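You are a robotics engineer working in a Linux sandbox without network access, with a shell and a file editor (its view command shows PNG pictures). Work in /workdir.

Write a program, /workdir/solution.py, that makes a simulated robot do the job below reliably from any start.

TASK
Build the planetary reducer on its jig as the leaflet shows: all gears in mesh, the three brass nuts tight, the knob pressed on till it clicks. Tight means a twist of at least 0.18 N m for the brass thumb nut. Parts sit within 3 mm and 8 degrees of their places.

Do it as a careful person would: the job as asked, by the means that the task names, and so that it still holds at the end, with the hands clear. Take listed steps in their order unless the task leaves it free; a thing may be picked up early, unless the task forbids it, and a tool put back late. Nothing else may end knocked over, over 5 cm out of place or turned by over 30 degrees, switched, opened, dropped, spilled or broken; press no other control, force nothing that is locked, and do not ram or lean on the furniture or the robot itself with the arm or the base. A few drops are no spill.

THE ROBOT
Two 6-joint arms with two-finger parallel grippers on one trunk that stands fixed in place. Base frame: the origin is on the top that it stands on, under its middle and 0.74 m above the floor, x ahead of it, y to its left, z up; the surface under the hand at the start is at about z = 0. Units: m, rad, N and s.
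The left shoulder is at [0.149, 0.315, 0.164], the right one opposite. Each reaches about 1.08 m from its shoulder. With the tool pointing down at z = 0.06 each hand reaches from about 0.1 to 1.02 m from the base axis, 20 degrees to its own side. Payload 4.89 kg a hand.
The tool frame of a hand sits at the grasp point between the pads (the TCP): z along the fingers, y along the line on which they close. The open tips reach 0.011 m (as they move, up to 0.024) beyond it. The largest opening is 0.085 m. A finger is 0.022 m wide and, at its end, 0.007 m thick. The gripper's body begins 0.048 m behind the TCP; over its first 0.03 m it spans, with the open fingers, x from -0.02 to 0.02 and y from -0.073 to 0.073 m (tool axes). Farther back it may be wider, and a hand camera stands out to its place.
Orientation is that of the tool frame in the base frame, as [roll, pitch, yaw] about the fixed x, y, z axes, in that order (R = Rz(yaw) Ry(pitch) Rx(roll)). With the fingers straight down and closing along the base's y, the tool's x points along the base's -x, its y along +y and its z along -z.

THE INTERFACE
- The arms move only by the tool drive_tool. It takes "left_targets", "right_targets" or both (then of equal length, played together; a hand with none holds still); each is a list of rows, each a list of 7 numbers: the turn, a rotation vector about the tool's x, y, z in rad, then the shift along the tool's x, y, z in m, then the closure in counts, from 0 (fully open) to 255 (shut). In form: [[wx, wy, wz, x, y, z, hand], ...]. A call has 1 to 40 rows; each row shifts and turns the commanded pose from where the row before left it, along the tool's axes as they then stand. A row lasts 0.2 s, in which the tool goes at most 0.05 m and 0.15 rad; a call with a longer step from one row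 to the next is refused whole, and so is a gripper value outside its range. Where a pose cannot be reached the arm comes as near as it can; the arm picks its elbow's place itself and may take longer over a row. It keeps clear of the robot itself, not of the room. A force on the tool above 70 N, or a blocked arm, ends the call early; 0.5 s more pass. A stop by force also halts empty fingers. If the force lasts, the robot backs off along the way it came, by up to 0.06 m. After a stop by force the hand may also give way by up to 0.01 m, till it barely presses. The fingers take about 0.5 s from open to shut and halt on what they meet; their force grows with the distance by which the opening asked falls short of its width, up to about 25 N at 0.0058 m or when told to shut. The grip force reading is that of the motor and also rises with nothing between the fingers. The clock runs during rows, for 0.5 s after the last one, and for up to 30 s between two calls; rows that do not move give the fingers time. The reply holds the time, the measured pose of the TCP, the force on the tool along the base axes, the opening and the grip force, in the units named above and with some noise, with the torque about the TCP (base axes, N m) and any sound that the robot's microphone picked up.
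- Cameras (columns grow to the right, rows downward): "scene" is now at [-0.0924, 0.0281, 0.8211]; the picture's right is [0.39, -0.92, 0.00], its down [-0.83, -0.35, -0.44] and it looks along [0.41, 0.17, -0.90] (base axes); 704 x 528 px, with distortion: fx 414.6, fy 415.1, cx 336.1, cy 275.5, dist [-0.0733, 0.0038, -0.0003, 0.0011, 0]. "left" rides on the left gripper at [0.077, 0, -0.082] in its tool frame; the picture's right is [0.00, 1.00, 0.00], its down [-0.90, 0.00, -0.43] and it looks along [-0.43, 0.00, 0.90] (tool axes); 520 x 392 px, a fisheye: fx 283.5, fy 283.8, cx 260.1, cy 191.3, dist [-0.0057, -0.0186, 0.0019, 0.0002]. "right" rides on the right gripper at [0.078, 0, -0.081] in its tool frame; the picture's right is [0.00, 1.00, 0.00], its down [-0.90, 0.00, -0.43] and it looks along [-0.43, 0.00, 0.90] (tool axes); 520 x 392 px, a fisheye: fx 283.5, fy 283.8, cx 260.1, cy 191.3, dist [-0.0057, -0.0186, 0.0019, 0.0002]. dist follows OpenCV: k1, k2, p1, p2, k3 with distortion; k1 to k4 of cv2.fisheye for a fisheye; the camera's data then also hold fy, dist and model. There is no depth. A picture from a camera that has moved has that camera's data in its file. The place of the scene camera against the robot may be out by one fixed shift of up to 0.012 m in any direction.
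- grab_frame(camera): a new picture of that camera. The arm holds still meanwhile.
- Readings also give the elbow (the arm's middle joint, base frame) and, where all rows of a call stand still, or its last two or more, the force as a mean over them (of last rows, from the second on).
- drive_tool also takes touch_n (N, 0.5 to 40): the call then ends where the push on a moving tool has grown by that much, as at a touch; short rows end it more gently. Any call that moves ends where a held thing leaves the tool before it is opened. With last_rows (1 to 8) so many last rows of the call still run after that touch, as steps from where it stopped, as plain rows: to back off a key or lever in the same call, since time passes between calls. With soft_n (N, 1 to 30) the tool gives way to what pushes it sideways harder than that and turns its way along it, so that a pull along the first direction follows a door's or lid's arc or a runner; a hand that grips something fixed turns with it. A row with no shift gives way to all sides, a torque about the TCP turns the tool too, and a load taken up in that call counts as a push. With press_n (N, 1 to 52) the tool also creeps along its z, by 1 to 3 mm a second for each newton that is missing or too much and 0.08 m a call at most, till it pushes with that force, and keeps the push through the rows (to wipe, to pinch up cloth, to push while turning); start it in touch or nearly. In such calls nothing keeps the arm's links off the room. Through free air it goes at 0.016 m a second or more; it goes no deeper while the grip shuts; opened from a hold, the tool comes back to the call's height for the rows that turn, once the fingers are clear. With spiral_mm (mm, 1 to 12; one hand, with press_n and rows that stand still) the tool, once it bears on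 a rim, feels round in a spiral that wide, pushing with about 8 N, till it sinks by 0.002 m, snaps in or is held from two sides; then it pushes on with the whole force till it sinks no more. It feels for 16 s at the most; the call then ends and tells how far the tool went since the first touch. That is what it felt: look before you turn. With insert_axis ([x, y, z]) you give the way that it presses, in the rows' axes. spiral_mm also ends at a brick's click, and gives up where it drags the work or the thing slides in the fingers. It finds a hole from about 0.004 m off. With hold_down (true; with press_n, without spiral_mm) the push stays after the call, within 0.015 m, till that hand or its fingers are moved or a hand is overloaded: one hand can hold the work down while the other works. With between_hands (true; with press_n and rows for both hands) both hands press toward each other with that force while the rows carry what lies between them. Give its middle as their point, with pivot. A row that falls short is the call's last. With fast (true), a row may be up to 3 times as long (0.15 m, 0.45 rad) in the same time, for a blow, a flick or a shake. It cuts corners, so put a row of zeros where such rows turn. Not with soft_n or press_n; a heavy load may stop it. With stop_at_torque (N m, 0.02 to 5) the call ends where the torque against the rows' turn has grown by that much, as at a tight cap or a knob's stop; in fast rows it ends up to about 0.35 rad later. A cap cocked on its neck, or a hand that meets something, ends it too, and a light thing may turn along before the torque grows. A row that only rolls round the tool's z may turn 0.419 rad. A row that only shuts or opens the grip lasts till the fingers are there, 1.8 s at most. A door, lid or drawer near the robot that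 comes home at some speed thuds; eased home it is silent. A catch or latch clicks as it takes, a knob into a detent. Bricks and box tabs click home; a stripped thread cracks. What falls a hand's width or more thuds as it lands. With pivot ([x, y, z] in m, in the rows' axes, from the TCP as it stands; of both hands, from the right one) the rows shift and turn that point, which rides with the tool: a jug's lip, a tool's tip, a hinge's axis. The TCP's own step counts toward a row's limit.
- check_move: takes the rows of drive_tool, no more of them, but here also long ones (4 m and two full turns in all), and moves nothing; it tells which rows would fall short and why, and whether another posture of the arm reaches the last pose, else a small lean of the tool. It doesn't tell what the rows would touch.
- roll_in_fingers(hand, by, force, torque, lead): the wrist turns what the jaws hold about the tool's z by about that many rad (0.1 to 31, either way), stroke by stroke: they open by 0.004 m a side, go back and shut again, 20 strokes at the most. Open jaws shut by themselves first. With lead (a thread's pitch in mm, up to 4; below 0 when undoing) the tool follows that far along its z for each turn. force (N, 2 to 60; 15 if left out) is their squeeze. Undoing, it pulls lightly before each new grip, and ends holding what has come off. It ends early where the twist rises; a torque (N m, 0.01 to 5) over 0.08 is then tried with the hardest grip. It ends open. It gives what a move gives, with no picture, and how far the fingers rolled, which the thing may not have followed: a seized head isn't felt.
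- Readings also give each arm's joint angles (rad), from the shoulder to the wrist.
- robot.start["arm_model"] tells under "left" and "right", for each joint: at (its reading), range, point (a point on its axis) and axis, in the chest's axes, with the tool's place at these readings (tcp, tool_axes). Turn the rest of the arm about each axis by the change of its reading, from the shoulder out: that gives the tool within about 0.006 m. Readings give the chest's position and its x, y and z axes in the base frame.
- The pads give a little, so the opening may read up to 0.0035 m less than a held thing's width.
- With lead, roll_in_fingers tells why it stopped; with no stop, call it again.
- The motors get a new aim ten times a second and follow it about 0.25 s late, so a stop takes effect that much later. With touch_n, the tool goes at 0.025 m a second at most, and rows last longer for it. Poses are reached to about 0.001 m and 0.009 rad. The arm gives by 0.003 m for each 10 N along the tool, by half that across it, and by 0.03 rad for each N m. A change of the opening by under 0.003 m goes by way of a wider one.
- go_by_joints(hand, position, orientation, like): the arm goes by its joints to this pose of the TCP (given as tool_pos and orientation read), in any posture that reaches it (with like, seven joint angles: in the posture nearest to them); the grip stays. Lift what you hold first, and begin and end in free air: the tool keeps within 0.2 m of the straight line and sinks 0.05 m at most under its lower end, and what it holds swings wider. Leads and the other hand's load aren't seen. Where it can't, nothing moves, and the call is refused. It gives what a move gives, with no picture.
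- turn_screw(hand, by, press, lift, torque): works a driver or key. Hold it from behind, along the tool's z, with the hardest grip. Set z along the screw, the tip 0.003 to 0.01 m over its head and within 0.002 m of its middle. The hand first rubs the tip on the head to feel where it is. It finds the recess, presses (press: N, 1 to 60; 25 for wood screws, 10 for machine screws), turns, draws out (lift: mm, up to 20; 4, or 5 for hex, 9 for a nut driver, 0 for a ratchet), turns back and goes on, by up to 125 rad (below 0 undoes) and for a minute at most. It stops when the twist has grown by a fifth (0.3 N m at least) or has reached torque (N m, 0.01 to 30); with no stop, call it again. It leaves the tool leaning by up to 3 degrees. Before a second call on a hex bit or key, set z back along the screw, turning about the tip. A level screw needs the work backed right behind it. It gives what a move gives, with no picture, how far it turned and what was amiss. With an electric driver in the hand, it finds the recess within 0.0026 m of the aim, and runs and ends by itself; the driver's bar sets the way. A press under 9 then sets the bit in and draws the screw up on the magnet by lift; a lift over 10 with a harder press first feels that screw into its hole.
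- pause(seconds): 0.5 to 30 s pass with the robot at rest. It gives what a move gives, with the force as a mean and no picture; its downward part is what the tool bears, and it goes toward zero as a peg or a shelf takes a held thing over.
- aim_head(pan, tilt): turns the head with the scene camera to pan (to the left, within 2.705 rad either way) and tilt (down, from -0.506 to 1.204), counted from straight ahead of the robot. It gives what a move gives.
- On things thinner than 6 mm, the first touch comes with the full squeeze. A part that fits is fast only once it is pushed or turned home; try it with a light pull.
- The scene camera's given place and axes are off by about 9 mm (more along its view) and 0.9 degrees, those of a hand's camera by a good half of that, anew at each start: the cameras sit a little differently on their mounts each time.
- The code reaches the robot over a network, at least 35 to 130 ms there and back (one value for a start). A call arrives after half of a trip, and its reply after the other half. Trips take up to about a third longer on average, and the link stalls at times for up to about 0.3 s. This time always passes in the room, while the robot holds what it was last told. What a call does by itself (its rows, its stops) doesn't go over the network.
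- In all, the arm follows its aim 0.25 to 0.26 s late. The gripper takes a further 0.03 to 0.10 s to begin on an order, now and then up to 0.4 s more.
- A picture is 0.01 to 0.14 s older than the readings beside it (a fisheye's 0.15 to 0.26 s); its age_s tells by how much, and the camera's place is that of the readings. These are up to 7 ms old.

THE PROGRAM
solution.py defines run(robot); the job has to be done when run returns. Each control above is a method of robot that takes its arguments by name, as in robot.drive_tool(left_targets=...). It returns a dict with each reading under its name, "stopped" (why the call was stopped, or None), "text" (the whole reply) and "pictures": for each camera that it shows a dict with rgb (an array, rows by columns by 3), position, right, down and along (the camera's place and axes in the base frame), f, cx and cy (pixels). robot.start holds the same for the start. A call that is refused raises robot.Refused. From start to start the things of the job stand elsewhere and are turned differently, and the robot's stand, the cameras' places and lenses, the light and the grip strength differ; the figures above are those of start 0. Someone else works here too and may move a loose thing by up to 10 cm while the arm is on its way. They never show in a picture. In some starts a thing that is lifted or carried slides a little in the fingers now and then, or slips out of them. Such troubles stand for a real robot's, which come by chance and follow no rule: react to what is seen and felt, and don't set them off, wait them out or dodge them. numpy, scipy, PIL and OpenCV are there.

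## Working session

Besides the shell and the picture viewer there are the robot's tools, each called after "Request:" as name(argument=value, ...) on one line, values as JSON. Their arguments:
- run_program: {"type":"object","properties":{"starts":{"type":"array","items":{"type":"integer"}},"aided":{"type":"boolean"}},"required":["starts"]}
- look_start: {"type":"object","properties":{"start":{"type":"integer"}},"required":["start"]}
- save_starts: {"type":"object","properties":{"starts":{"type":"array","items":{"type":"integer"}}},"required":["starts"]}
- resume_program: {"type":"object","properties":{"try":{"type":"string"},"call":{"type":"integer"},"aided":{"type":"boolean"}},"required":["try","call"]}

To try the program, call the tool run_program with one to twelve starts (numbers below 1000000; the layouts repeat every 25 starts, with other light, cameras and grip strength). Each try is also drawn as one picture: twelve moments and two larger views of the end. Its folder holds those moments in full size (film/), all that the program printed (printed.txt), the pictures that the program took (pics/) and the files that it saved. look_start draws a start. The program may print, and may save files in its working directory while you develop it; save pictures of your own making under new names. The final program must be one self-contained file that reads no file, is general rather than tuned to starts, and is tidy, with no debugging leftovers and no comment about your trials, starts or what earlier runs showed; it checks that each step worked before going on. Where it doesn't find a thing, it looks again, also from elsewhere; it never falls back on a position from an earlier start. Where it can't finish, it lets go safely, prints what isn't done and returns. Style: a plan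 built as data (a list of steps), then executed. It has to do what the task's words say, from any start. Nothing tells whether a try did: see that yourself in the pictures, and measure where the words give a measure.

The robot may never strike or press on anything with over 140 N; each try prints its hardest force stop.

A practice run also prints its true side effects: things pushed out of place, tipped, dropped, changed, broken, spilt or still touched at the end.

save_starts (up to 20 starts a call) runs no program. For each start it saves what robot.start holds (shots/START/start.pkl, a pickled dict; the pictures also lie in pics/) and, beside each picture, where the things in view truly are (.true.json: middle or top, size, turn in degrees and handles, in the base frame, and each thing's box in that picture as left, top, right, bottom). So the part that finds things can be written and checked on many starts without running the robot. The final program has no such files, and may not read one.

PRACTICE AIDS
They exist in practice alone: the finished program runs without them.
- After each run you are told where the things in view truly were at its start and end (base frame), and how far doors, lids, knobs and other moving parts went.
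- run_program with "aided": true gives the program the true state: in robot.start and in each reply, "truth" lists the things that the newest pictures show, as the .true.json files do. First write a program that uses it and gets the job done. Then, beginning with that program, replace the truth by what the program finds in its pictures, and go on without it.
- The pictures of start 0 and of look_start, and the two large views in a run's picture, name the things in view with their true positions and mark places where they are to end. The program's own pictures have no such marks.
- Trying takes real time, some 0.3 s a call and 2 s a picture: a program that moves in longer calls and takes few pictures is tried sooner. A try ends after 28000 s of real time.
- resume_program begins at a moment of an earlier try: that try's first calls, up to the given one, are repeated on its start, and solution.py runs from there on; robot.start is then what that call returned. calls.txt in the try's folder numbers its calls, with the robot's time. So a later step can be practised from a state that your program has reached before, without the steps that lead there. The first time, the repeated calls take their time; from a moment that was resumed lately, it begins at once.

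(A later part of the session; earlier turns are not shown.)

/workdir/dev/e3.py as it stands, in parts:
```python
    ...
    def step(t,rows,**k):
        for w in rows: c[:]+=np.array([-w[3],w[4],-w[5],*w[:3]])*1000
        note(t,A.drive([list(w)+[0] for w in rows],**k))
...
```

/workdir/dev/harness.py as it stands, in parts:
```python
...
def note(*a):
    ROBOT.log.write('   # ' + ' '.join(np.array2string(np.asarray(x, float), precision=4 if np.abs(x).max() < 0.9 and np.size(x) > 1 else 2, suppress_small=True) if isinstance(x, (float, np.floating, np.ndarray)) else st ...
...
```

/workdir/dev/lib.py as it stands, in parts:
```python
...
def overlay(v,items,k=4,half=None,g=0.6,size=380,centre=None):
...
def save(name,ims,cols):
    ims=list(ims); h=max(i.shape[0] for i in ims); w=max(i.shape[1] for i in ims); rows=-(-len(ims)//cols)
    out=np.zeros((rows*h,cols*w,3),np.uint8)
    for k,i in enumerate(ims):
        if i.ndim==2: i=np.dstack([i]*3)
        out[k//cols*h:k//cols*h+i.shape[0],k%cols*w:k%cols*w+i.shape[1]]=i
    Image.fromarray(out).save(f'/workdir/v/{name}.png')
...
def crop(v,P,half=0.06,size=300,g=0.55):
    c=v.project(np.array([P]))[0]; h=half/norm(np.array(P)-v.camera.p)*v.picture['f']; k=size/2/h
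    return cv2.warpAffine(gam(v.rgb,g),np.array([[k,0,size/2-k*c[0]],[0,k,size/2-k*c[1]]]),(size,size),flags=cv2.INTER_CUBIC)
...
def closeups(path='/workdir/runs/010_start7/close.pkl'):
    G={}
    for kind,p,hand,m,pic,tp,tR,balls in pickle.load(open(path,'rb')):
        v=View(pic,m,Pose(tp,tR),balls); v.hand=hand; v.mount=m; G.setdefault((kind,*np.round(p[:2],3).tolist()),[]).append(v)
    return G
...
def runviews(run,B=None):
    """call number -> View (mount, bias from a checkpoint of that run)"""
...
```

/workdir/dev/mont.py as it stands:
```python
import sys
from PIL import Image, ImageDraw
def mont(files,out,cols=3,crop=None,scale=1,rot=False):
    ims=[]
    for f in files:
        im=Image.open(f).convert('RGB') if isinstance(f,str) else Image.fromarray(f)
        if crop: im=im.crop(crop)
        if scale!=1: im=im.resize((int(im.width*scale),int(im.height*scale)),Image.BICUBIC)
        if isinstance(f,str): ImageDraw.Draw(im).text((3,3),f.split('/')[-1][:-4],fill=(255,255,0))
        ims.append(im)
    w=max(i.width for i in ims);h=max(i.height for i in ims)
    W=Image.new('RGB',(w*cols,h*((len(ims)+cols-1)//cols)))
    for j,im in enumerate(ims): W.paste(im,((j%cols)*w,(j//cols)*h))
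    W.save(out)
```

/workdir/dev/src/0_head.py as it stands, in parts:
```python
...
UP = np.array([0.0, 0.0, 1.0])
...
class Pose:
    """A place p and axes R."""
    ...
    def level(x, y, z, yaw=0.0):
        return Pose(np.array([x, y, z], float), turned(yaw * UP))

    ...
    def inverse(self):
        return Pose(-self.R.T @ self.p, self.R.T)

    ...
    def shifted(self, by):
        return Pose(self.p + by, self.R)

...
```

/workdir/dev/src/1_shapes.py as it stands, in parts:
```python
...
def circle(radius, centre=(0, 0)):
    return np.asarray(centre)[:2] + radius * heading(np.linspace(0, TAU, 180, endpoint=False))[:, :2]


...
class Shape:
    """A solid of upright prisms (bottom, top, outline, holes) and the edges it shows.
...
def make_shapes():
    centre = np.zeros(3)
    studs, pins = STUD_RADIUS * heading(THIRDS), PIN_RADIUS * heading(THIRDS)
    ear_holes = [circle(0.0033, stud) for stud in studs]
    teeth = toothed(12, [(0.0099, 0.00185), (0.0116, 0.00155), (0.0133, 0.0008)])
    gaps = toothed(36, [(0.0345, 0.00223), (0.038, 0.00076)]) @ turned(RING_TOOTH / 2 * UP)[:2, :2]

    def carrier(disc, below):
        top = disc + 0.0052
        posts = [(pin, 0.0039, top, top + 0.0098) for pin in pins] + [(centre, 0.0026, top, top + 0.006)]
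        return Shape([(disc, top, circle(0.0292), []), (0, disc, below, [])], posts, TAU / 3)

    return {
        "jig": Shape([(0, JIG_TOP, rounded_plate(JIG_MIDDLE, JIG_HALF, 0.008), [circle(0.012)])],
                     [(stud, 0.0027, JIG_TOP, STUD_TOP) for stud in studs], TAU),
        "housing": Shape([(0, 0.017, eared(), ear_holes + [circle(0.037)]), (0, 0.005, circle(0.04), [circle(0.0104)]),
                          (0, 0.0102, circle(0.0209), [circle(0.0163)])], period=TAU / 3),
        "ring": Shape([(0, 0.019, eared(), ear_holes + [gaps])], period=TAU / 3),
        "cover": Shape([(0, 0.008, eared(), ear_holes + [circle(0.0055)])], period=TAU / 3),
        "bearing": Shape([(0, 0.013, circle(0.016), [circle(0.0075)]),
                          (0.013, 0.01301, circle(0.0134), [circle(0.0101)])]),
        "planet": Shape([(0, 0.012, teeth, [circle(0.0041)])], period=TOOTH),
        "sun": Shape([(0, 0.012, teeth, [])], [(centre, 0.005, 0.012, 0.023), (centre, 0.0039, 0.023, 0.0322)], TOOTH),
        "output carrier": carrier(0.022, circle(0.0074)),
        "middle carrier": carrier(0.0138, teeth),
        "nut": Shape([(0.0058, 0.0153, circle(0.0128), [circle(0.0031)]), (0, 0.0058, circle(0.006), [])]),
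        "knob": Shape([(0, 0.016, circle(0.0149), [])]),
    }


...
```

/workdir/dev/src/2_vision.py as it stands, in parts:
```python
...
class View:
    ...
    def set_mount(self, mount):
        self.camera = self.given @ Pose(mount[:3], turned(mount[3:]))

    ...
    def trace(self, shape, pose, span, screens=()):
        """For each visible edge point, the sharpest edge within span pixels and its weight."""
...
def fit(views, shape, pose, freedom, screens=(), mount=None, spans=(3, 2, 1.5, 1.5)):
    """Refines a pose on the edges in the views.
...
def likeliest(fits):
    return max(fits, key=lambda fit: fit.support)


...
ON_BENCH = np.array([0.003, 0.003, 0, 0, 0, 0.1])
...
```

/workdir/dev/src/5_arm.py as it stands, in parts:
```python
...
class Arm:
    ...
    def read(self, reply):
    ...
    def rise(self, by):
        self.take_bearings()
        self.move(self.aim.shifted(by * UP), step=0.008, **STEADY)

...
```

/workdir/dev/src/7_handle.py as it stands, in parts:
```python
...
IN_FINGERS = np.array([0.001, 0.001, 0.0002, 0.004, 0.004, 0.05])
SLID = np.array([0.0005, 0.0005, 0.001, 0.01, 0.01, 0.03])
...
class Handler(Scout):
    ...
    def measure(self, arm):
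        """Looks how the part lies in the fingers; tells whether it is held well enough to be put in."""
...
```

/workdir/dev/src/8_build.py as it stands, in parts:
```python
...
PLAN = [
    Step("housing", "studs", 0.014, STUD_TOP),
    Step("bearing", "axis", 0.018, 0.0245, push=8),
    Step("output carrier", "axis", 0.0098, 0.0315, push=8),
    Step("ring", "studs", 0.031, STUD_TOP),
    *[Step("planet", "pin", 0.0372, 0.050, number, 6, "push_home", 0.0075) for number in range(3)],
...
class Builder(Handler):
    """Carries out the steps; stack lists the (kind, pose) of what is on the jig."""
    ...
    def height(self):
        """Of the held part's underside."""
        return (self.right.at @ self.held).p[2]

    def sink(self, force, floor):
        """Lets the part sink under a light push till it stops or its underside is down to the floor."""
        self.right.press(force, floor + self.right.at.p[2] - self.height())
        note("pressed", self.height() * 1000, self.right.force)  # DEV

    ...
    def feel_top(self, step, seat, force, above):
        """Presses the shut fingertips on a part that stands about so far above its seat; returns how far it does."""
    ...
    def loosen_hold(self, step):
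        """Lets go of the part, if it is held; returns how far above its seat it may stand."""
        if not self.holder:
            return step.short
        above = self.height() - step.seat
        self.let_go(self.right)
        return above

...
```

```bash
cd /workdir && cat dev/harness.py dev/build.sh dev/t_nut.py dev/lg dev/py; cat dev/lib.py; ls dev runs
```

```text
# ======== DEV HARNESS
import pickle, io, zlib, base64, time, traceback
STATE, T0, LIMIT = None, time.time(), 4500
class Logged:
    def __init__(s, robot, n0=0):
        s._r, s.start, s.Refused, s.n, s.log, s.t = robot, robot.start, robot.Refused, n0, open('log.txt', 'w'), 0
    def __getattr__(s, name):
        f = getattr(s._r, name)
        def call(**kw):
            if time.time() - T0 > LIMIT: raise SystemExit('dev time limit')
            r = f(**kw); s.n += 1; s.t = r.get('time', s.t)
            o = {k: (len(v) if 'targets' in k else v) for k, v in kw.items()}
            h = 'left' if 'left_targets' in kw or kw.get('hand') == 'left' or kw.get('camera') == 'left' else 'right'
            if name == 'grab_frame':
                s.log.write(f'{s.n} pic {h}\n'); return r
            extra = [l for l in r['text'].split('\n') if not l.startswith(('left_', 'right_', 'time', 'chest', 'head')) and 'joints allow' not in l]
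            extra = [l.split('; the commanded')[0].replace('the force on the tool changed by as much as was asked', 'touch').replace(' (right hand)', '') for l in extra]
            s.log.write(f"{s.n} t{r.get('time')} {name if name != 'drive_tool' else ''} {o} p{np.round(np.array(r[h+'_tool_pos'])*1000,1).tolist()} o{np.round(np.degrees(r[h+'_orientation']),1).tolist()} F{r.get(h+'_mean force', r[h+'_wrist_force'])} T{r[h+'_wrist_torque']} w{r[h+'_grip_width']} {' / '.join(extra)}\n".replace('_targets', '').replace("'", '').replace(', ', ' ')); s.log.flush()
            return r
        return call
def note(*a):
    ROBOT.log.write('   # ' + ' '.join(np.array2string(np.asarray(x, float), precision=4 if np.abs(x).max() < 0.9 and np.size(x) > 1 else 2, suppress_small=True) if isinstance(x, (float, np.floating, np.ndarray)) else str(x) for x in a) + '\n'); ROBOT.log.flush()
def checkpoint(obj, tag):
    class P(pickle.Pickler):
        def persistent_id(s, o):
            if o is ROBOT: return 'ROBOT'
            if isinstance(o, type) and globals().get(o.__name__) is o and o.__module__ == Pose.__module__: return o.__name__
            if isinstance(o, Shape): return 'shape:' + next(k for k in SHAPES if SHAPES[k] is o)
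            if isinstance(o, View) or (isinstance(o, np.ndarray) and o.size > 100000 and o.dtype != bool): return 'None'
    obj[0].bench.tall_mask = obj[0].bench.tall < 0
    b = io.BytesIO(); P(b).dump((ROBOT.n, obj))
    open(f'state_{tag}.b64', 'w').write(str(ROBOT.n) + '\n' + base64.b64encode(zlib.compress(b.getvalue())).decode())
    note('checkpoint', tag, 'real', int(time.time() - T0))
def restore():
    class U(pickle.Unpickler):
        def persistent_load(s, k): return None if k == 'None' else SHAPES[k[6:]] if k.startswith('shape:') else globals()[k]
    ROBOT.n, obj = U(io.BytesIO(zlib.decompress(base64.b64decode(STATE)))).load()
    b = obj[0].bench; b.tall = b.signed_distance(b.tall_mask); b.update()
    for a in (obj[0].left, obj[0].right): a.heard = ''
    return obj
def begin(robot):
    global ROBOT
    ROBOT = Logged(robot)
    return ROBOT
def dev_end(B): pass
#!/bin/bash
# build.sh [tail.py [state file]]
cd /workdir/dev
if [ -z "$1" ]; then cat src/*.py | grep -v '# DEV$' > ../solution.py; else
cat src/*.py harness.py "$1" > ../solution.py
if [ -n "$2" ]; then echo "STATE = '$(tail -1 ../runs/$2)'" >> ../solution.py; echo "resume at call $(head -1 ../runs/$2)"; fi; fi
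python3 -m py_compile ../solution.py && wc -l ../solution.py; rm -rf ../__pycache__
def dev_end(B):
    a=B.right
    for step in PLAN[14:17]:
        grip=GRIPS['nut']; held=grip.poses()[0].inverse(); _,seat=B.best_seat(a,'nut',held,B.seats(step)); goal=seat@held.inverse()
        a.set_opening(grip.clear); a.go(goal.shifted(0.03*UP),[goal],B.bench.jig); a.settle(goal); a.set_opening(0); a.rest(3); y0=a.at.yaw; t0=a.torque[2]
        for k in range(5):
            a.play([a.aim.spun(-0.009)]*3,**STEADY); note('twist',step.number,np.degrees(wrap(a.at.yaw-y0)),a.torque[2]-t0)
            if abs(a.torque[2]-t0)>0.2: break
        a.set_opening(grip.clear); a.rise(0.03)
#!/bin/bash
# lg [run-prefix] [from-pattern] [maxlines]: compact log
d=$(ls -d /workdir/runs/${1:-0}* | tail -1); sed -n "/${2:-.}/,\$p" $d/log.txt | grep -v ' pic ' | sed 's/  */ /g; s/{right: /{/; s/o\[-\?1[78][0-9.]* /o[/; s/soft_n: 20/S/; s/touch_n: /t/; s/press_n: /P/' | head -${3:-60} | cut -c1-${4:-230}
#!/bin/bash
cd /workdir/dev; PYTHONPATH=/workdir/dev:$PYTHONPATH PYTHONDONTWRITEBYTECODE=1 python3 "$@"
import glob,json,os,pickle,sys,time
from PIL import Image
from mont import mont
for _f in sorted(glob.glob('/workdir/dev/src/*.py')): exec(compile(open(_f).read(),_f,'exec'))
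_C=np.array([[0,1,0],[-0.9036,0,-0.4284],[-0.4284,0,0.9036]])
def loadpic(path):
    p=json.load(open(path.replace('.png','.json'))); p['rgb']=np.array(Image.open(path).convert('RGB')); return p
def mkview(path,mount=np.zeros(6),width=OPEN):
    p=loadpic(path); A=np.array([p['right'],p['down'],p['along']]); R=Rotation.from_matrix(A.T@_C).as_matrix()
    tool=Pose(np.array(p['position'])-R@CAMERA_IN_TOOL,R); b=hand_balls(width); b[:,:3]=tool.apply(b[:,:3])
    v=View(p,mount,tool,b); v.path=path; return v
def overlay(v,items,k=4,half=None,g=0.6,size=380,centre=None):
    pts=[];cols=[]
    for it in items:
        try: t=v.trace(it[0],it[1],1.5,*it[2:])
        except Trouble: continue
        pts.append(t.pixels-t.offset[:,None]*t.normals); cols+=[((0,255,255) if o else (255,0,255)) if w>0.5 and abs(d)<0.9 else (255,0,0) for w,d,o in zip(t.weight,t.offset,t.outline)]
    if not pts: return cv2.resize(v.picture['rgb'],(size,size))
    pts=np.vstack(pts); c=(pts.min(0)+pts.max(0))/2; half=half or (pts.max(0)-pts.min(0)).max()/2+10; k=size/2/half
    M=np.array([[k,0,size/2-k*c[0]],[0,k,size/2-k*c[1]]])
    im=cv2.warpAffine((255*(v.rgb/255)**g).astype(np.uint8),M,(size,size),flags=cv2.INTER_CUBIC)
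    for p,col in zip(pts,cols): cv2.circle(im,tuple(np.round((p*k+M[:,2])*16).astype(int)),12,col,-1,cv2.LINE_AA,4)
    return im
def contours(views,shape,pose):
    """per (z, radius band) estimate of dr, dz"""
    rows=[]
    for v in views:
        t=v.trace(shape,pose,3)
        e=np.array([np.argmin(norm(shape.rims[:,:3]-q)) for q in t.points]); on=norm(shape.rims[e,:3]-t.points)<1e-9
        out=np.cross(np.c_[shape.rims[e,3:5],np.zeros(len(e))],UP)
        P=pose.apply(t.points); b=v.project(P)
        jr=((v.project(P+out@pose.R.T*1e-3)-b)*t.normals).sum(1); jz=((v.project(P+pose.R[:,2]*1e-3)-b)*t.normals).sum(1)
        rows.append(np.c_[t.points[:,2],norm(t.points[:,:2]),jr,jz,t.offset,t.weight,t.outline][on])
    return np.vstack(rows)
def report(rows,bands):
    for z in np.unique(rows[:,0]):
        for a,b in zip(bands[:-1],bands[1:]):
            m=rows[(rows[:,0]==z)&(rows[:,1]>=a/1000)&(rows[:,1]<b/1000)&(rows[:,5]>0.5)]
            if len(m)>15:
                s=least_squares(lambda x:np.r_[m[:,2:4]@x-m[:,4],0.3*x],[0,0],loss='cauchy',f_scale=0.3)
                print(f'   z={z*1000:.1f} r {a}-{b}: n={len(m)} grow {s.x[0]:+.2f} dz {s.x[1]:+.2f} res {np.median(np.abs(s.fun)):.2f}')
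from scipy.spatial import cKDTree
def tune(make,x0,sets,freedom=None,rounds=4,prior=2.0):
    """sets: list of [views,pose,mount or None]; x in mm"""
    freedom=ON_BENCH if freedom is None else freedom
    x=np.array(x0,float)
    for r in range(rounds):
        S=make(*x/1000); data=[]
        for s in sets:
            s[1]=fit(s[0],S,s[1],freedom,mount=s[2]).pose
            for v in s[0]: data.append((v,s[1],v.trace(S,s[1],3 if r<2 else 1.5),s))
        def res(S2):
            out=[]
            for v,pose,t,_ in data:
                pts,px,nm,o=v.edges(S2,pose)
                base=t.pixels-t.offset[:,None]*t.normals
                d,i=cKDTree(np.c_[px,nm*3]).query(np.c_[base,t.normals*3])
                out.append(np.where(d<2,((px[i]-base)*nm[i]).sum(1)*np.sign((nm[i]*t.normals).sum(1)),0))
            return np.concatenate(out)
        Jm=np.array([(res(make(*(x+0.2*e)/1000))-res(make(*(x-0.2*e)/1000)))/0.4 for e in np.eye(len(x))]).T
        cols=[]
        for s in sets:
            for k in np.flatnonzero(np.r_[freedom,np.ones(6)*(s[2] is not None)]):
                c=[]
                for v,pose,t,s2 in data:
                    if s2 is not s: c.append(np.zeros(len(t.points))); continue
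                    e=np.zeros(12); e[k]=1e-4; b=v.project(pose.apply(t.points))
                    if s[2] is not None: v.set_mount(s[2]+e[6:])
                    c.append(((v.project(Pose(pose.p+e[:3],turned(e[3:6])@pose.R).apply(t.points))-b)*t.normals).sum(1)*10)
                    if s[2] is not None: v.set_mount(s[2])
                cols.append(np.concatenate(c))
        A=np.c_[Jm,np.array(cols).T]; y=np.concatenate([t.offset for _,_,t,_ in data]); w=np.sqrt(np.concatenate([t.weight*np.where(t.outline,1,.4) for _,_,t,_ in data]))
        s=least_squares(lambda u:np.r_[w*(A@u-y),u/prior],np.zeros(A.shape[1]),loss='cauchy',f_scale=0.4 if r>1 else 1)
        x+=s.x[:len(x)]; print(np.round(x,2),'med',np.median(np.abs(s.fun)).round(3))
    return make(*x/1000)

def loadviews(path,mounts=None):
    out=[]
    for tag,hand,pic,p,R,balls in pickle.load(open(path,'rb')):
        v=View(pic,(mounts or {}).get(hand,np.zeros(6)),Pose(p,R),balls); v.tag,v.hand=tag,hand; out.append(v)
    return out
def save(name,ims,cols):
    ims=list(ims); h=max(i.shape[0] for i in ims); w=max(i.shape[1] for i in ims); rows=-(-len(ims)//cols)
    out=np.zeros((rows*h,cols*w,3),np.uint8)
    for k,i in enumerate(ims):
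        if i.ndim==2: i=np.dstack([i]*3)
        out[k//cols*h:k//cols*h+i.shape[0],k%cols*w:k%cols*w+i.shape[1]]=i
    Image.fromarray(out).save(f'/workdir/v/{name}.png')
def gam(a,g=0.6): return (255*(np.clip(a,0,255)/255)**g).astype(np.uint8)
def crop(v,P,half=0.06,size=300,g=0.55):
    c=v.project(np.array([P]))[0]; h=half/norm(np.array(P)-v.camera.p)*v.picture['f']; k=size/2/h
    return cv2.warpAffine(gam(v.rgb,g),np.array([[k,0,size/2-k*c[0]],[0,k,size/2-k*c[1]]]),(size,size),flags=cv2.INTER_CUBIC)
NAMES={'bearing housing':'housing','ball bearing':'bearing','output carrier':'output carrier','middle carrier':'middle carrier','sun gear':'sun','reducer cover':'cover','ring gear':'ring','planet gear':'planet','input knob':'knob','brass thumb nut':'nut'}
def truth(k):
    T={}
    for f in glob.glob(f'/workdir/shots/{k}/pics/*.true.json'):
        for t in json.load(open(f))['things']:
            c=np.array(t.get('centre') or t.get('top')); T[(t['name'],tuple(np.round(c,3)))]=t
    return T
def drawmap(bench,k=1):
    im=np.where(bench.unknown[...,None],np.where(bench.tall[...,None]<0,[120,40,40],[60,60,60]),[200,220,200]).astype(np.uint8); im=np.ascontiguousarray(im[::-1,::-1]); H,W=im.shape[:2]
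    if bench.jig is not None: im[(bench.jig_gap(GRID)<0)[::-1,::-1]]=(0,0,120)
    for p in bench.parts:
        r,c=((p.middle[:2]-CORNER)/CELL); c,r=int(W-1-c),int(H-1-r); col=(0,120,0) if p.merit>SURE else (255,0,255)
        cv2.circle(im,(c,r),int(p.face[2]/CELL),col,1); 
        if p.merit>SURE: cv2.putText(im,p.kind[:3],(c-10,r+4),0,0.4,(200,0,0),1)
    return im[60:,60:]
def closeups(path='/workdir/runs/010_start7/close.pkl'):
    G={}
    for kind,p,hand,m,pic,tp,tR,balls in pickle.load(open(path,'rb')):
        v=View(pic,m,Pose(tp,tR),balls); v.hand=hand; v.mount=m; G.setdefault((kind,*np.round(p[:2],3).tolist()),[]).append(v)
    return G
def loadstate(path):
    import io,zlib,base64
    class U(pickle.Unpickler):
        def persistent_load(s,k): return None if k in('None','ROBOT') else SHAPES[k[6:]] if k.startswith('shape:') else globals()[k]
    n,obj=U(io.BytesIO(zlib.decompress(base64.b64decode(open('/workdir/runs/'+path).read().split('\n')[1])))).load()
    b=obj[0].bench; b.tall=b.signed_distance(b.tall_mask); b.update(); return obj
def note(*a): pass
def pics(run,hand='right'): return sorted(glob.glob(f'/workdir/runs/{run}/pics/*_{hand}.png'))
import re
def runviews(run,B=None):
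    """call number -> View (mount, bias from a checkpoint of that run)"""
    L=open(f'/workdir/runs/{run}/log.txt').read().split('\n')
    if B is None: B=loadstate(run+'/'+os.path.basename(sorted(glob.glob(f'/workdir/runs/{run}/state_*'))[0]))[0]
    last={}; out={}; shots={'left':[],'right':[]}; step=None; kind=None
    for i,l in enumerate(L):
        if '# STEP' in l: step=int(l.split()[2])
        m=re.search(r' p\[(.*?)\] o\[(.*?)\].* w([0-9.]+)',l)
        if m and not l.startswith(' '):
            h='left' if 'left' in l.split(' p[')[0] else 'right'
            last[h]=(Pose(np.array([float(x) for x in m.group(1).split()])/1000+getattr(B,h).bias,Rotation.from_euler('xyz',np.radians([float(x) for x in m.group(2).split()])).as_matrix()),float(m.group(3)))
        m=re.match(r'(\d+) pic (left|right)',l)
        if m: shots[m.group(2)].append((int(m.group(1)),last.get(m.group(2)),step,L[i+1]))
    class Lazy(dict):
        def __getitem__(s,n):
            h,path,(tool,w),step,nxt=dict.__getitem__(s,n); b=hand_balls(w); b[:,:3]=tool.apply(b[:,:3])
            v=View(loadpic(path),getattr(B,h).mount,tool,b); v.hand,v.width,v.step,v.next=h,w,step,nxt; return v
    out=Lazy()
    for h in shots:
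        for (n,t,step,nxt),path in zip(shots[h],pics(run,h)[-len(shots[h]):] if shots[h] else []): out[n]=(h,path,t,step,nxt)
    return B,out
dev:
ba0.py
base.py
build.sh
cal0.pkl
cam.py
e1.py
e2.py
e3.py
e4.py
harness.py
lg
lib.py
m0r.pkl
mock.py
mont.py
plot.py
py
src
t_close.py
t_collect.py
t_noise.py
t_nut.py
t_run.py
t_self.py
tn.py

runs:
002_start0
003_start0
004_start0
005_start1
006_start2
007_start0
007_start1
007_start10
007_start11
007_start2
007_start3
007_start4
007_start5
007_start6
007_start7
007_start8
007_start9
008_start0
008_start1
008_start10
008_start11
008_start2
008_start3
008_start4
008_start5
008_start6
008_start7
008_start8
008_start9
009_start7
010_start7
011_start7
012_start7
013_start7
014_start7
015_start7
016_start7
017_start7
018_start7
019_start7
020_start7
021_start7
022_start7
023_start0
023_start1
023_start2
023_start3
023_start7
023_start9
024_start1
025_start1
```

```bash
cd /workdir && dev/lg 025 'STEP 17' 70 250; ls runs/025_start1 runs/025_start1/pics | tail -40; ls start0/pics
```

```text
 # STEP 17 knob
523 t1488.3 {11} p[201.9 126.5 88.0] o[0.2 -112.7] F[-0.01 0.16 -0.45] T[0.02 0.04 -0.01] w0.0357 
 # examine knob 1. [0.192 0.1042 0. ] {'knob': 0.93, 'output carrier': 0.24} [0.1913 0.1032 0. ] [1.12 0. ]
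 # hold merit 0.01
525 t1493.0 {1} p[201.9 126.6 88.1] o[-0.3 -112.7] F[-0.12 -0.03 -0.06] T[-0.01 0.01 -0.02] w0.0402 
526 t1495.4 {9} p[190.4 104.5 72.5] o[-0.1 -118.8] F[-0.22 -0.09 -0.02] T[-0.03 -0.05 0.0] w0.0402 
 # examine knob 1. [0.1913 0.1032 0. ] {'knob': 0.98} [0.1911 0.1033 0. ] [0.8549 0. ]
528 t1498.1 {9 t6 S} p[190.3 103.5 40.8] o[-0.1 -118.8] F[0.3 0.2 -0.2] T[-0.02 -0.01 0.01] w0.0402 
529 t1499.6 {5 t4 S} p[190.0 102.9 27.8] o[-0.1 -118.8] F[0.5 0.3 0.3] T[0.0 -0.02 -0.03] w0.0402 
530 t1500.6 {1} p[190.0 102.9 27.8] o[-0.1 -118.8] F[-0.08 0.15 0.16] T[0.02 0.01 -0.01] w0.0292 
 # grip knob 0.03 [-0.65 -0.33 27.8 ] [ 0. 0. 27.59]
531 t1502.4 {6 S} p[190.8 103.5 73.0] o[-0.1 -118.8] F[-0.3 0.4 -0.7] T[0.01 -0.02 0.0] w0.0292 
532 t1503.4 {2} p[190.7 103.4 72.7] o[-0.1 -118.8] F[0.07 0.21 0.11] T[0.04 -0.01 0.03] w0.0292 
 # in hand 0.93 0.93 True [-1.57 0.48 2.23] [ 0.0932 -0.0457 -0.0051]
534 t1507.2 {14} p[293.1 177.8 142.0] o[-0.2 -119.8] F[0.16 0.11 -0.14] T[-0.02 0.03 -0.01] w0.0292 
 # in hand 0.97 0.98 True [-0.4601 -0.1539 0.1092] [-0.0141 -0.0681 0.0261]
536 t1509.5 {7 t6 S} p[293.3 177.4 122.2] o[-0.2 -119.8] F[-0.4 -0.5 0.3] T[0.0 -0.01 0.0] w0.0292 
537 t1510.5 {2 t6 S} p[292.3 177.4 120.9] o[-0.2 -119.8] F[0.0 0.3 -0.1] T[0.01 -0.02 0.01] w0.0292 
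538 t1511.4 {2 t6 S} p[292.1 177.3 122.1] o[-0.2 -119.8] F[1.0 0.5 -0.3] T[0.02 -0.01 0.02] w0.0292 
 # aimed [-0.59 -0.48 12.96] -0.01
539 t1514.6 {13 P3} p[292.3 177.5 116.5] o[-0.1 -119.8] F[-0.22 -0.28 1.86] T[-0.03 0.01 -0.05] w0.0292 
540 t1516.8 {8 P3} p[292.4 177.7 116.5] o[-0.1 -119.8] F[-0.26 -0.28 3.23] T[0.0 0.01 0.05] w0.0292 
 # pressed 86.36 [-1. -0.3 2.3]
 # in [-0.26 -0.02 7.36] -0.01
541 t1517.7 {1} p[292.3 177.8 115.5] o[-0.1 -119.8] F[0.1 -0.04 0.6] T[-0.05 -0.01 -0.01] w0.0401 
542 t1518.7 {2 S} p[292.3 178.0 131.2] o[-0.1 -119.8] F[0.0 -0.2 0.0] T[0.01 -0.01 -0.03] w0.0401 
543 t1519.8 {1} p[292.3 178.0 131.4] o[-0.1 -119.8] F[0.0 0.07 0.54] T[0.01 0.01 0.0] w0.0002 
544 t1520.9 {2 t6 S} p[293.9 180.1 130.9] o[-0.1 -119.8] F[1.0 0.9 0.5] T[0.0 0.0 -0.03] w0.0002 stopped in row 2: touch
545 t1522.1 {3 P10} p[294.0 180.3 130.1] o[0.2 -119.8] F[0.94 0.71 7.11] T[0.03 -0.03 0.02] w0.0002 
546 t1523.2 {3 P10} p[293.9 180.4 129.7] o[0.2 -119.8] F[1.1 1.62 9.5] T[0.04 -0.04 0.0] w0.0002 
 # top 10.71 [1.3 1.1 8.9]
547 t1524.2 {2 t6 S} p[293.8 180.3 129.9] o[0.1 -119.8] F[1.0 2.1 5.8] T[0.06 -0.03 -0.01] w0.0002 
548 t1525.2 {2 t6 S} p[294.1 180.6 130.1] o[0.0 -119.8] F[0.9 1.9 3.5] T[0.03 -0.01 0.02] w0.0002 
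549 t1526.2 {2 t6 S} p[292.4 180.1 131.0] o[-0.1 -119.8] F[0.2 -0.2 -0.1] T[0.02 0.01 0.01] w0.0002 stopped in row 2: the held thing left the tool
 # GAVE UP stopped in row 2 (right hand): the held thing left the tool; the commanded pose is now the measured one
550 t1527.2 {1} p[292.4 180.1 131.0] o[-0.1 -119.8] F[0.13 -0.24 -0.13] T[-0.01 0.0 0.03] w0.0198 
551 t1534.3 {33} p[314.9 -383.9 674.9] o[0.1 156.9] F[-0.84 0.17 0.04] T[-0.05 0.04 0.01] w0.0198 
552 t1538.7 {left: 19} p[319.9 376.3 672.7] o[0.5 -156.5] F[0.18 -0.61 -0.13] T[0.01 0.0 0.01] w0.021 
478_right.json
478_right.png
494_right.json
494_right.png
496_right.json
496_right.png
499_right.json
499_right.png
506_right.json
506_right.png
508_right.json
508_right.png
526_right.json
526_right.png
528_right.json
528_right.png
532_right.json
532_right.png
538_right.json
538_right.png
541_right.json
541_right.png
550_right.json
550_right.png
553_right.json
553_right.png
559_right.json
559_right.png
561_right.json
561_right.png
577_right.json
577_right.png
579_right.json
579_right.png
582_right.json
582_right.png
588_right.json
588_right.png
590_right.json
590_right.png
000_left.json
000_left.png
000_right.json
000_right.png
000_scene.json
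000_scene.png
```

```bash
cd /workdir && cat > dev/e1.py <<'E'
from lib import *
B,V=runviews('025_start1')
ns=[n for n in V if V[n].step==17]; print(ns)
G=closeups()
kv=[vs for k,vs in G.items() if k[0]=='knob'][0]; key=[k for k in G if k[0]=='knob'][0]; print(key,len(kv))
ims=[]
held=Pose(np.array([-0.65,0,27.8])/1000,np.diag([1.,-1,-1]))
for n in ns:
    v=V[n]
    P=np.array([0.1911,0.1033,0.008]) if n<530 else (v.tool@held).p+0.008*UP
    ims.append(crop(v,P,0.026,400,0.45))
for v in kv[:4]: ims.append(crop(v,np.array([*key[1:],0.008]),0.026,400,0.45))
save('a',ims,4)
E
dev/py e1.py
```

```text
[524, 527, 533, 535]
('knob', 0.182, -0.061) 6
```

View /workdir/v/a.png

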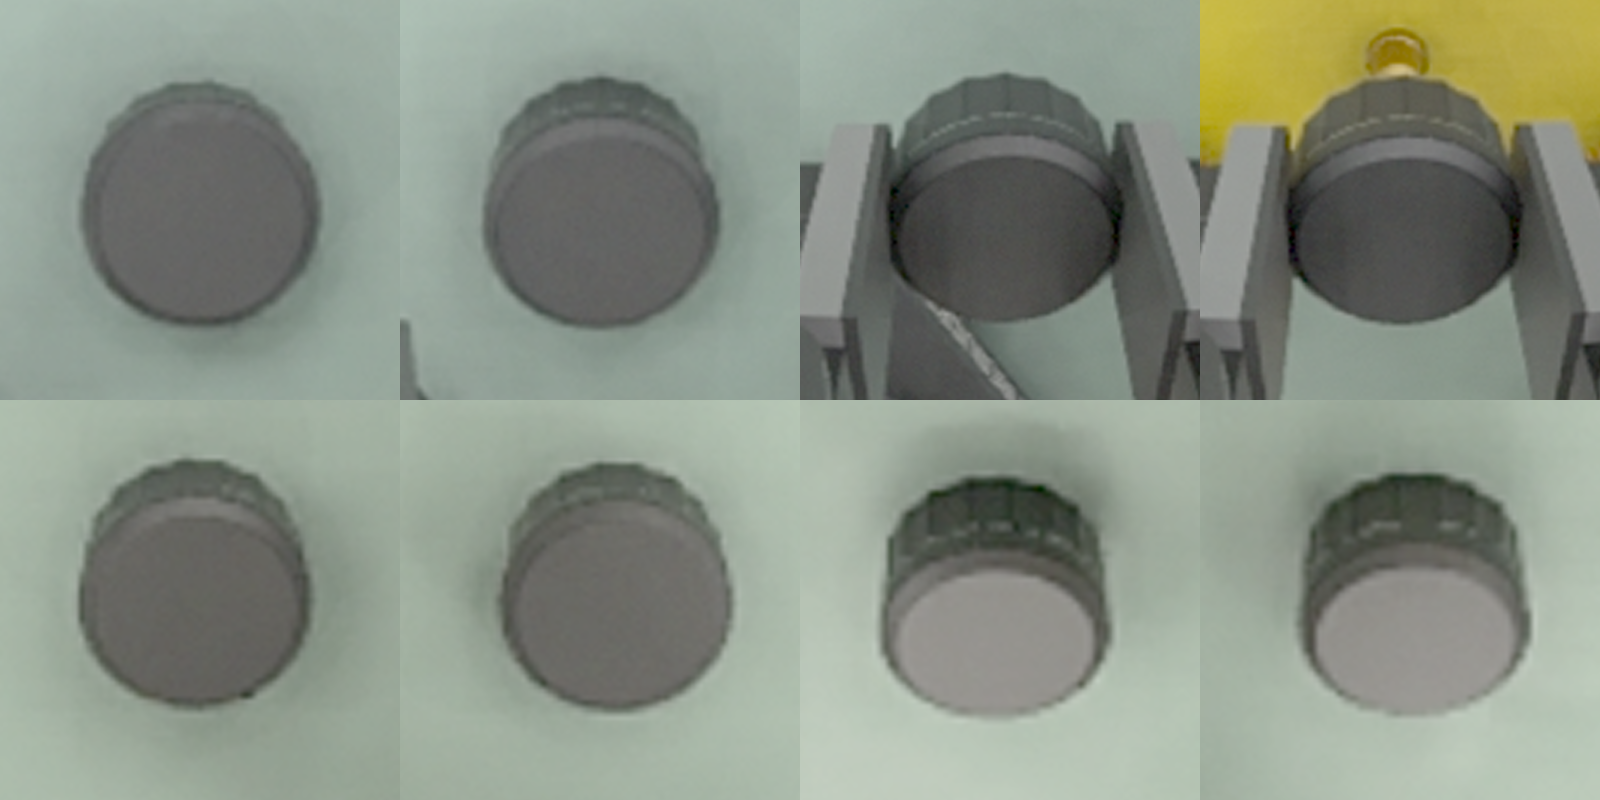

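```bash
cd /workdir && cat > dev/e1.py <<'E'
from lib import *
B,V=runviews('025_start1')
G=closeups()
kv=[vs for k,vs in G.items() if k[0]=='knob'][0]
def make(ra,zb,rc,rb): return Shape([(0,0.0105,circle(ra),[]),(0.0105,zb,circle(rb),[]),(zb,0.017,circle(rc),[])])
def score(S,views,pose):
    tot=[]
    for v in views:
        t=v.trace(S,pose,2.5); m=t.outline&(t.weight>0.5); tot.append(np.minimum(np.abs(t.offset[m]),1.5).mean())
    return np.mean(tot)
for x in [(14,15,13,15),(14.3,15,13,15),(14,15.4,13.4,14.8),(14.3,15.4,13.2,14.8),(13.7,15,13.2,15),(14,14.6,13,14.8)]:
    S=make(*np.array(x)/1000)
    f=fit(kv,S,Pose.level(0.182,-0.061,0),ON_BENCH); f=fit(kv,S,f.pose,ON_BENCH)
    singles=np.array([fit([v],S,f.pose,ON_BENCH).pose.p-f.pose.p for v in kv])*1000
    g=fit([V[527]],S,Pose.level(0.1911,0.1033,0),ON_BENCH); g0=fit([V[524]],S,Pose.level(0.1911,0.1033,0),ON_BENCH)
    tool=Pose(np.array([0.190,0.1029,0.0278])+B.right.bias,V[533].tool.R); held=tool.inverse()@g.pose
    out=[]
    for n in (533,535):
        v=V[n]; e=v.tool@held; h=fit([v],S,e,IN_FINGERS); s=likeliest(fit([v],S,e.shifted(-d*UP),SLID) for d in np.arange(-0.004,0.013,0.002))
        out+=[np.round(((v.tool.inverse()@h.pose).p-held.p)*1000,2),round(h.support,2),np.round(((v.tool.inverse()@s.pose).p-held.p)*1000,1),round(s.support,2)]
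    print(x,round(score(S,kv,f.pose),3),round(f.support,2),np.abs(singles).max().round(2),np.round((g.pose.p-g0.pose.p)*1000,2),round(g.support,2),'\n    ',*out)
    if x==(14,15,13,15): ims=[overlay(v,[(S,f.pose)],g=0.45) for v in kv[1:3]]+[overlay(V[527],[(S,g.pose)],g=.45),overlay(V[533],[(S,V[533].tool@held)],g=.45)]
save('a',ims,4)
E
dev/py e1.py
```

```text
(14, 15, 13, 15) 0.968 0.42 3.17 [0.08 0.78 0.  ] 0.51 
     [ 0.2   0.49 -0.09] 0.56 [-0.4  0.4  0.3] 0.56 [-0.12  0.45 -0.1 ] 0.6 [-1.1  0.5  0.7] 0.71
(14.3, 15, 13, 15) 0.971 0.42 3.12 [-0.12  0.16  0.  ] 0.7 
     [-0.29  0.85 -0.05] 0.66 [-0.1  0.8 -0.3] 0.67 [-0.63  0.66 -0.07] 0.69 [-0.3  0.6 -0.5] 0.69
(14, 15.4, 13.4, 14.8) 0.914 0.33 2.47 [0.11 0.82 0.  ] 0.43 
     [ 0.32  0.62 -0.06] 0.61 [ 0.5  0.6 -0.2] 0.61 [ 0.01  0.52 -0.11] 0.62 [ 0.4  0.4 -0.5] 0.65
(14.3, 15.4, 13.2, 14.8) 0.945 0.36 4.11 [0.01 0.61 0.  ] 0.51 
     [0.08 0.75 0.  ] 0.67 [ 0.1  0.7 -0. ] 0.65 [-0.23  0.54 -0.05] 0.68 [ 0.   0.5 -0.3] 0.7
(13.7, 15, 13.2, 15) 0.944 0.34 3.78 [0.34 1.32 0.  ] 0.6 
     [ 0.38  0.2  -0.02] 0.47 [ 1.   0.2 -0.5] 0.5 [ 0.22  0.34 -0.01] 0.52 [-1.1  0.6  1.3] 0.67
(14, 14.6, 13, 14.8) 0.922 0.38 2.7 [0.29 0.71 0.  ] 0.76 
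     [0.27 0.69 0.09] 0.57 [-0.3  0.7  0.8] 0.61 [-0.11  0.56  0.11] 0.61 [-0.4  0.5  0.6] 0.63
```

View /workdir/v/a.png

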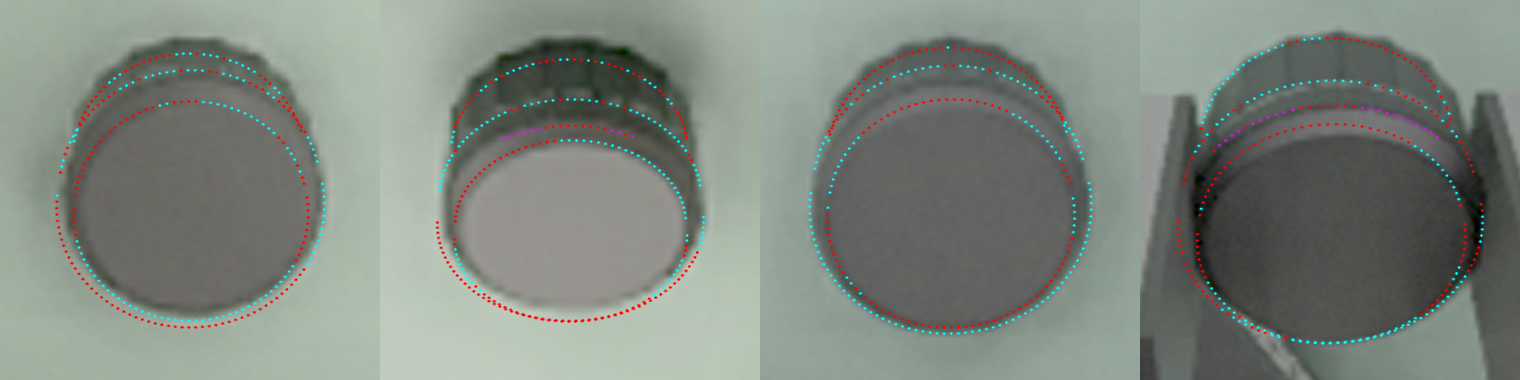

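```bash
cd /workdir && cat > dev/e1.py <<'E'
from lib import *
B,V=runviews('025_start1')
G=closeups()
kv=[vs for k,vs in G.items() if k[0]=='knob'][0]
for v in kv: v.given=v.given.shifted(0.002*UP); v.set_mount(v.mount)
def make(r,z0,z1): return Shape([(z0,z1,circle(r),[])])
def score(S,views,pose):
    tot=[]
    for v in views:
        t=v.trace(S,pose,2.5); m=t.outline&(t.weight>0.5); tot.append(np.minimum(np.abs(t.offset[m]),1.5).mean())
    return np.mean(tot)
for x in [(14.55,1.8,16.4),(14.55,1,16),(14.55,1,15.5),(14.4,0.5,16),(14.4,1,15.5),(14.7,1.5,15.5),(14.7,1,15)]:
    S=make(*np.array(x)/1000)
    f=fit(kv,S,Pose.level(0.182,-0.061,0),ON_BENCH); f=fit(kv,S,f.pose,ON_BENCH)
    singles=np.array([v.tool.R.T@(fit([v],S,f.pose,ON_BENCH).pose.p-f.pose.p) for v in kv])*1000
    g=fit([V[527]],S,Pose.level(0.1911,0.1033,0),ON_BENCH); g0=fit([V[524]],S,Pose.level(0.1911,0.1033,0),ON_BENCH)
    tool=Pose(np.array([0.190,0.1029,0.0278])+B.right.bias,V[533].tool.R); held=tool.inverse()@g.pose
    out=[]
    for n in (533,535):
        v=V[n]; e=v.tool@held; h=fit([v],S,e,IN_FINGERS); s=likeliest(fit([v],S,e.shifted(-d*UP),SLID) for d in np.arange(-0.004,0.013,0.002))
        out+=[np.round(((v.tool.inverse()@h.pose).p-held.p)*1000,2),round(h.support,2),np.round(((v.tool.inverse()@s.pose).p-held.p)*1000,1),round(s.support,2)]
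    print(x,round(score(S,kv,f.pose),3),round(f.support,2),singles[:,0].round(2),np.round((g.pose.p-g0.pose.p)*1000,2),round(g.support,2),np.round(held.p*1000,2),'\n    ',*out)
    if x==(14.55,1,16): ims=[overlay(v,[(S,f.pose)],g=0.45) for v in kv[1:3]]+[overlay(V[527],[(S,g.pose)],g=.45),overlay(V[533],[(S,V[533].tool@held)],g=.45)]
save('a',ims,4)
E
dev/py e1.py
```

```text
(14.55, 1.8, 16.4) 0.68 0.33 [ 0.83  0.13  0.98  0.19  0.11 -0.46] [-0.2  -0.02  0.  ] 1.0 [-0.53 -0.38 27.8 ] 
     [0.42 0.75 0.15] 0.94 [0.1 0.7 0.7] 0.96 [0.1  0.57 0.12] 0.94 [-0.1  0.5  0.5] 0.97
(14.55, 1, 16) 0.684 0.34 [ 0.49  0.21  0.64  0.24 -0.12 -0.87] [-0.16  0.    0.  ] 1.0 [-0.68 -0.4  27.8 ] 
     [0.22 0.78 0.12] 0.95 [-0.1  0.8  0.5] 0.96 [-0.08  0.62  0.08] 0.97 [-0.3  0.6  0.3] 0.99
(14.55, 1, 15.5) 0.718 0.3 [ 0.15  0.1   0.14 -0.06  0.   -0.75] [-0.07  0.06  0.  ] 0.85 [-0.93 -0.43 27.8 ] 
     [ 0.4   0.81 -0.1 ] 0.96 [ 0.4  0.8 -0.1] 0.96 [ 0.09  0.64 -0.17] 0.98 [ 0.2  0.6 -0.3] 0.97
(14.4, 0.5, 16) 0.732 0.31 [ 0.47  0.14  0.77  0.4   0.01 -0.72] [-0.16 -0.1   0.  ] 0.84 [-0.7  -0.45 27.8 ] 
     [0.27 0.83 0.01] 0.97 [ 0.3  0.8 -0.1] 0.97 [-0.04  0.68 -0.04] 0.97 [ 0.1  0.7 -0.2] 0.98
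(14.4, 1, 15.5) 0.791 0.32 [ 0.11 -0.    0.2   0.17  0.23 -0.56] [-0.02 -0.13  0.  ] 0.64 [-0.92 -0.54 27.8 ] 
     [ 0.59  0.94 -0.27] 0.86 [ 0.9  0.9 -0.8] 0.97 [ 0.28  0.78 -0.33] 0.85 [ 0.7  0.7 -1.1] 0.99
(14.7, 1.5, 15.5) 0.664 0.3 [ 0.21  0.16  0.21 -0.08 -0.25 -1.13] [-0.12  0.08  0.  ] 1.0 [-0.83 -0.36 27.8 ] 
     [ 0.32  0.71 -0.03] 0.9 [ 0.5  0.7 -0.2] 0.9 [-0.    0.56 -0.08] 0.91 [ 0.   0.5 -0.1] 0.91
(14.7, 1, 15) 0.698 0.31 [-0.05  0.04 -0.42 -0.57 -0.05 -0.83] [-0.03  0.18  0.  ] 0.91 [-1.1  -0.38 27.8 ] 
     [ 0.3   0.75 -0.14] 0.88 [ 0.4  0.7 -0.2] 0.88 [-0.06  0.59 -0.18] 0.84 [ 0.5  0.5 -0.8] 0.9
```

View /workdir/v/a.png

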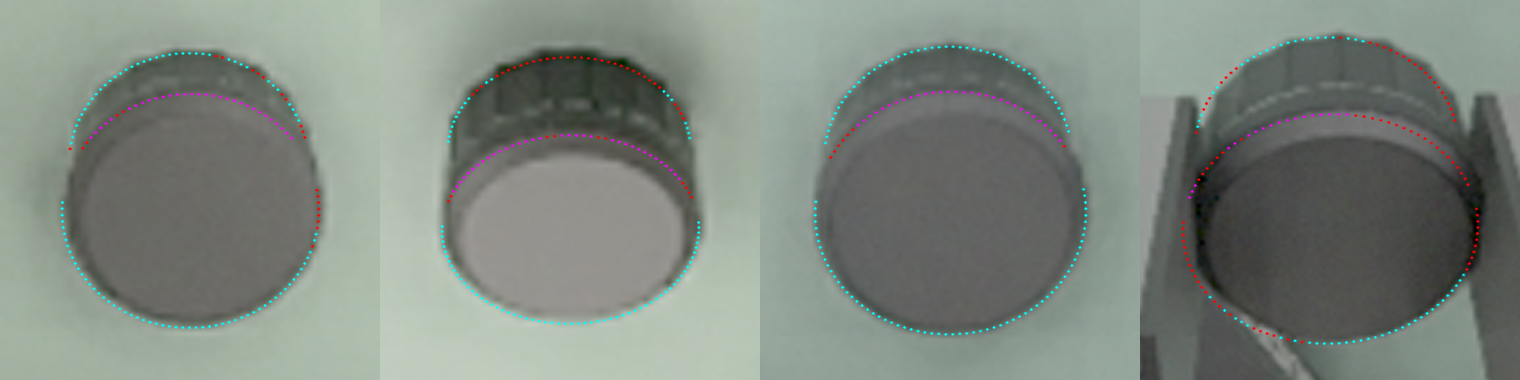

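```bash
cd /workdir && python3 - <<'E'
import re
p='dev/src/1_shapes.py'; s=open(p).read()
s=s.replace('"knob": Shape([(0, 0.016, circle(0.0149), [])]),','"knob": Shape([(0.001, 0.016, circle(0.01455), [])]),')
open(p,'w').write(s)
E
cat > dev/t_knob.py <<'E'
exec(open('/workdir/dev/t_nut.py').read()) if False else None
def click_on(self, step, seat):
    arm=self.right
    for f in (8,11,14,18,22):
        arm.heard=''; self.sink(f, step.seat-0.004); note('held press',f,self.height()*1000,'click' in arm.heard)
        if 'click' in arm.heard: break
    self.measure(arm); note('height',self.height()*1000)
    above=self.loosen_hold(step)
    for f in (3,10,20,30,40,50,3):
        arm.heard=''
        arm.rise(0.002)
        above=self.feel_top(step,seat,f,above); note('tip press',f,above*1000,'click' in arm.heard)
Builder.click_on=click_on
E
cat dev/t_nut.py >> dev/t_knob.py; sed -i 1d dev/t_knob.py; dev/build.sh t_knob.py 025_start1/state_17.b64; grep -c . runs/025_start1/calls.txt; tail -40 runs/025_start1/calls.txt | cut -c1-150; grep -n 'checkpoint 17' -B3 runs/025_start1/log.txt | cut -c1-200
```

```text
resume at call 522
1909 ../solution.py
552
513 1443.4 s roll_in_fingers
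514 1475.7 s roll_in_fingers
515 1476.8 s drive_tool
516 1477.8 s drive_tool
517 1478.8 s drive_tool
518 1481.7 s drive_tool
519 1482.9 s drive_tool
520 1484.5 s drive_tool
521 1485.4 s drive_tool
522 1485.5 s grab_frame
523 1488.3 s drive_tool
524 1488.4 s grab_frame
525 1493.0 s drive_tool
526 1495.4 s drive_tool
527 1495.5 s grab_frame
528 1498.1 s drive_tool
529 1499.6 s drive_tool
530 1500.6 s drive_tool
531 1502.4 s drive_tool
532 1503.4 s drive_tool
533 1503.4 s grab_frame
534 1507.2 s drive_tool
535 1507.2 s grab_frame
536 1509.5 s drive_tool
537 1510.5 s drive_tool
538 1511.4 s drive_tool
539 1514.6 s drive_tool
540 1516.8 s drive_tool
541 1517.7 s drive_tool
542 1518.7 s drive_tool
543 1519.8 s drive_tool
544 1520.9 s drive_tool
545 1522.1 s drive_tool
546 1523.2 s drive_tool
547 1524.2 s drive_tool
548 1525.2 s drive_tool
549 1526.2 s drive_tool
550 1527.2 s drive_tool
551 1534.3 s drive_tool
552 1538.7 s drive_tool
158-521 t1485.4  {right: 1} p[267.3 134.7 150.6] o[179.8 0.3 -113.5] F[-0.06 0.22 0.01] T[0.0 0.0 -0.03] w0.0357 
159-522 pic right
160-   # check 0.94 [-0.1486  0.0445 -0.0062] [0.0095 0.0256]
161:   # checkpoint 17 real 1331
```

```bash
cd /workdir && cat > dev/t_knob.py <<'E'
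def click_on(self, step, seat):
    arm=self.right
    for f in (8,11,14,18,22):
        arm.heard=''; self.sink(f, step.seat-0.004); note('held press',f,self.height()*1000,'click' in arm.heard)
        if 'click' in arm.heard: break
    self.measure(arm); note('height',self.height()*1000)
    above=self.loosen_hold(step)
    for f in (3,10,20,30,40,50,3):
        arm.heard=''
        if not arm.opening: arm.rise(0.004)
        above=self.feel_top(step,seat,f,above); note('tip press',f,above*1000,'click' in arm.heard)
Builder.click_on=click_on
PLAN[14:]=PLAN[17:]
E
dev/build.sh t_knob.py 023_start1/state_14.b64
```

```text
resume at call 417
1901 ../solution.py
```

Request:
resume_program(try="023_start1", call=417)

```text
start 1: the program ran to its end; ended at 933 s after 64 calls; force stops 0; side effects: none; picture: runs/026_start1/film.png
truly, at the start (base frame, m): bearing housing middle [0.424, 0.307, 0.009], turned -81.0 degrees; ball bearing middle [0.389, 0.161, 0.007], turned -144.0 degrees; output carrier middle [0.206, 0.241, 0.019], turned -43.0 degrees; middle carrier middle [0.438, 0.084, 0.015], turned -178.0 degrees; sun gear middle [0.292, -0.086, 0.017], turned 36.0 degrees; reducer cover middle [0.509, -0.142, 0.004], turned 160.0 degrees; ring gear middle [0.444, 0.536, 0.01], turned 179.0 degrees; planet gear middle [0.307, 0.017, 0.006], turned -82.0 degrees; planet gear middle [0.278, 0.093, 0.006], turned -170.0 degrees; planet gear middle [0.101, -0.119, 0.006], turned -68.0 degrees; ring gear middle [0.253, 0.564, 0.01], turned -22.0 degrees; planet gear middle [0.127, 0.08, 0.006], turned 169.0 degrees; planet gear middle [0.328, 0.095, 0.006], turned 41.0 degrees; planet gear middle [0.199, 0.014, 0.006], turned 127.0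 degrees; input knob middle [0.191, 0.103, 0.009], turned -40.0 degrees; brass thumb nut middle [0.331, 0.275, 0.008], turned -139.0 degrees
truly, at the end (base frame, m): bearing housing middle [0.289, 0.187, 0.023], turned 30.0 degrees; reducer cover middle [0.29, 0.173, 0.073], turned 150.0 degrees; ring gear middle [0.301, 0.18, 0.06], turned -90.0 degrees; ring gear middle [0.289, 0.187, 0.041], turned 30.0 degrees; input knob middle [0.294, 0.18, 0.088], turned -41.0 degrees; brass thumb nut middle [0.331, 0.275, 0.008], turned -139.0 degrees; brass thumb nut middle [0.199, 0.408, 0.008], turned -150.0 degrees; brass thumb nut middle [0.46, 0.193, 0.008], turned -91.0 degrees
The reducer is built.
```

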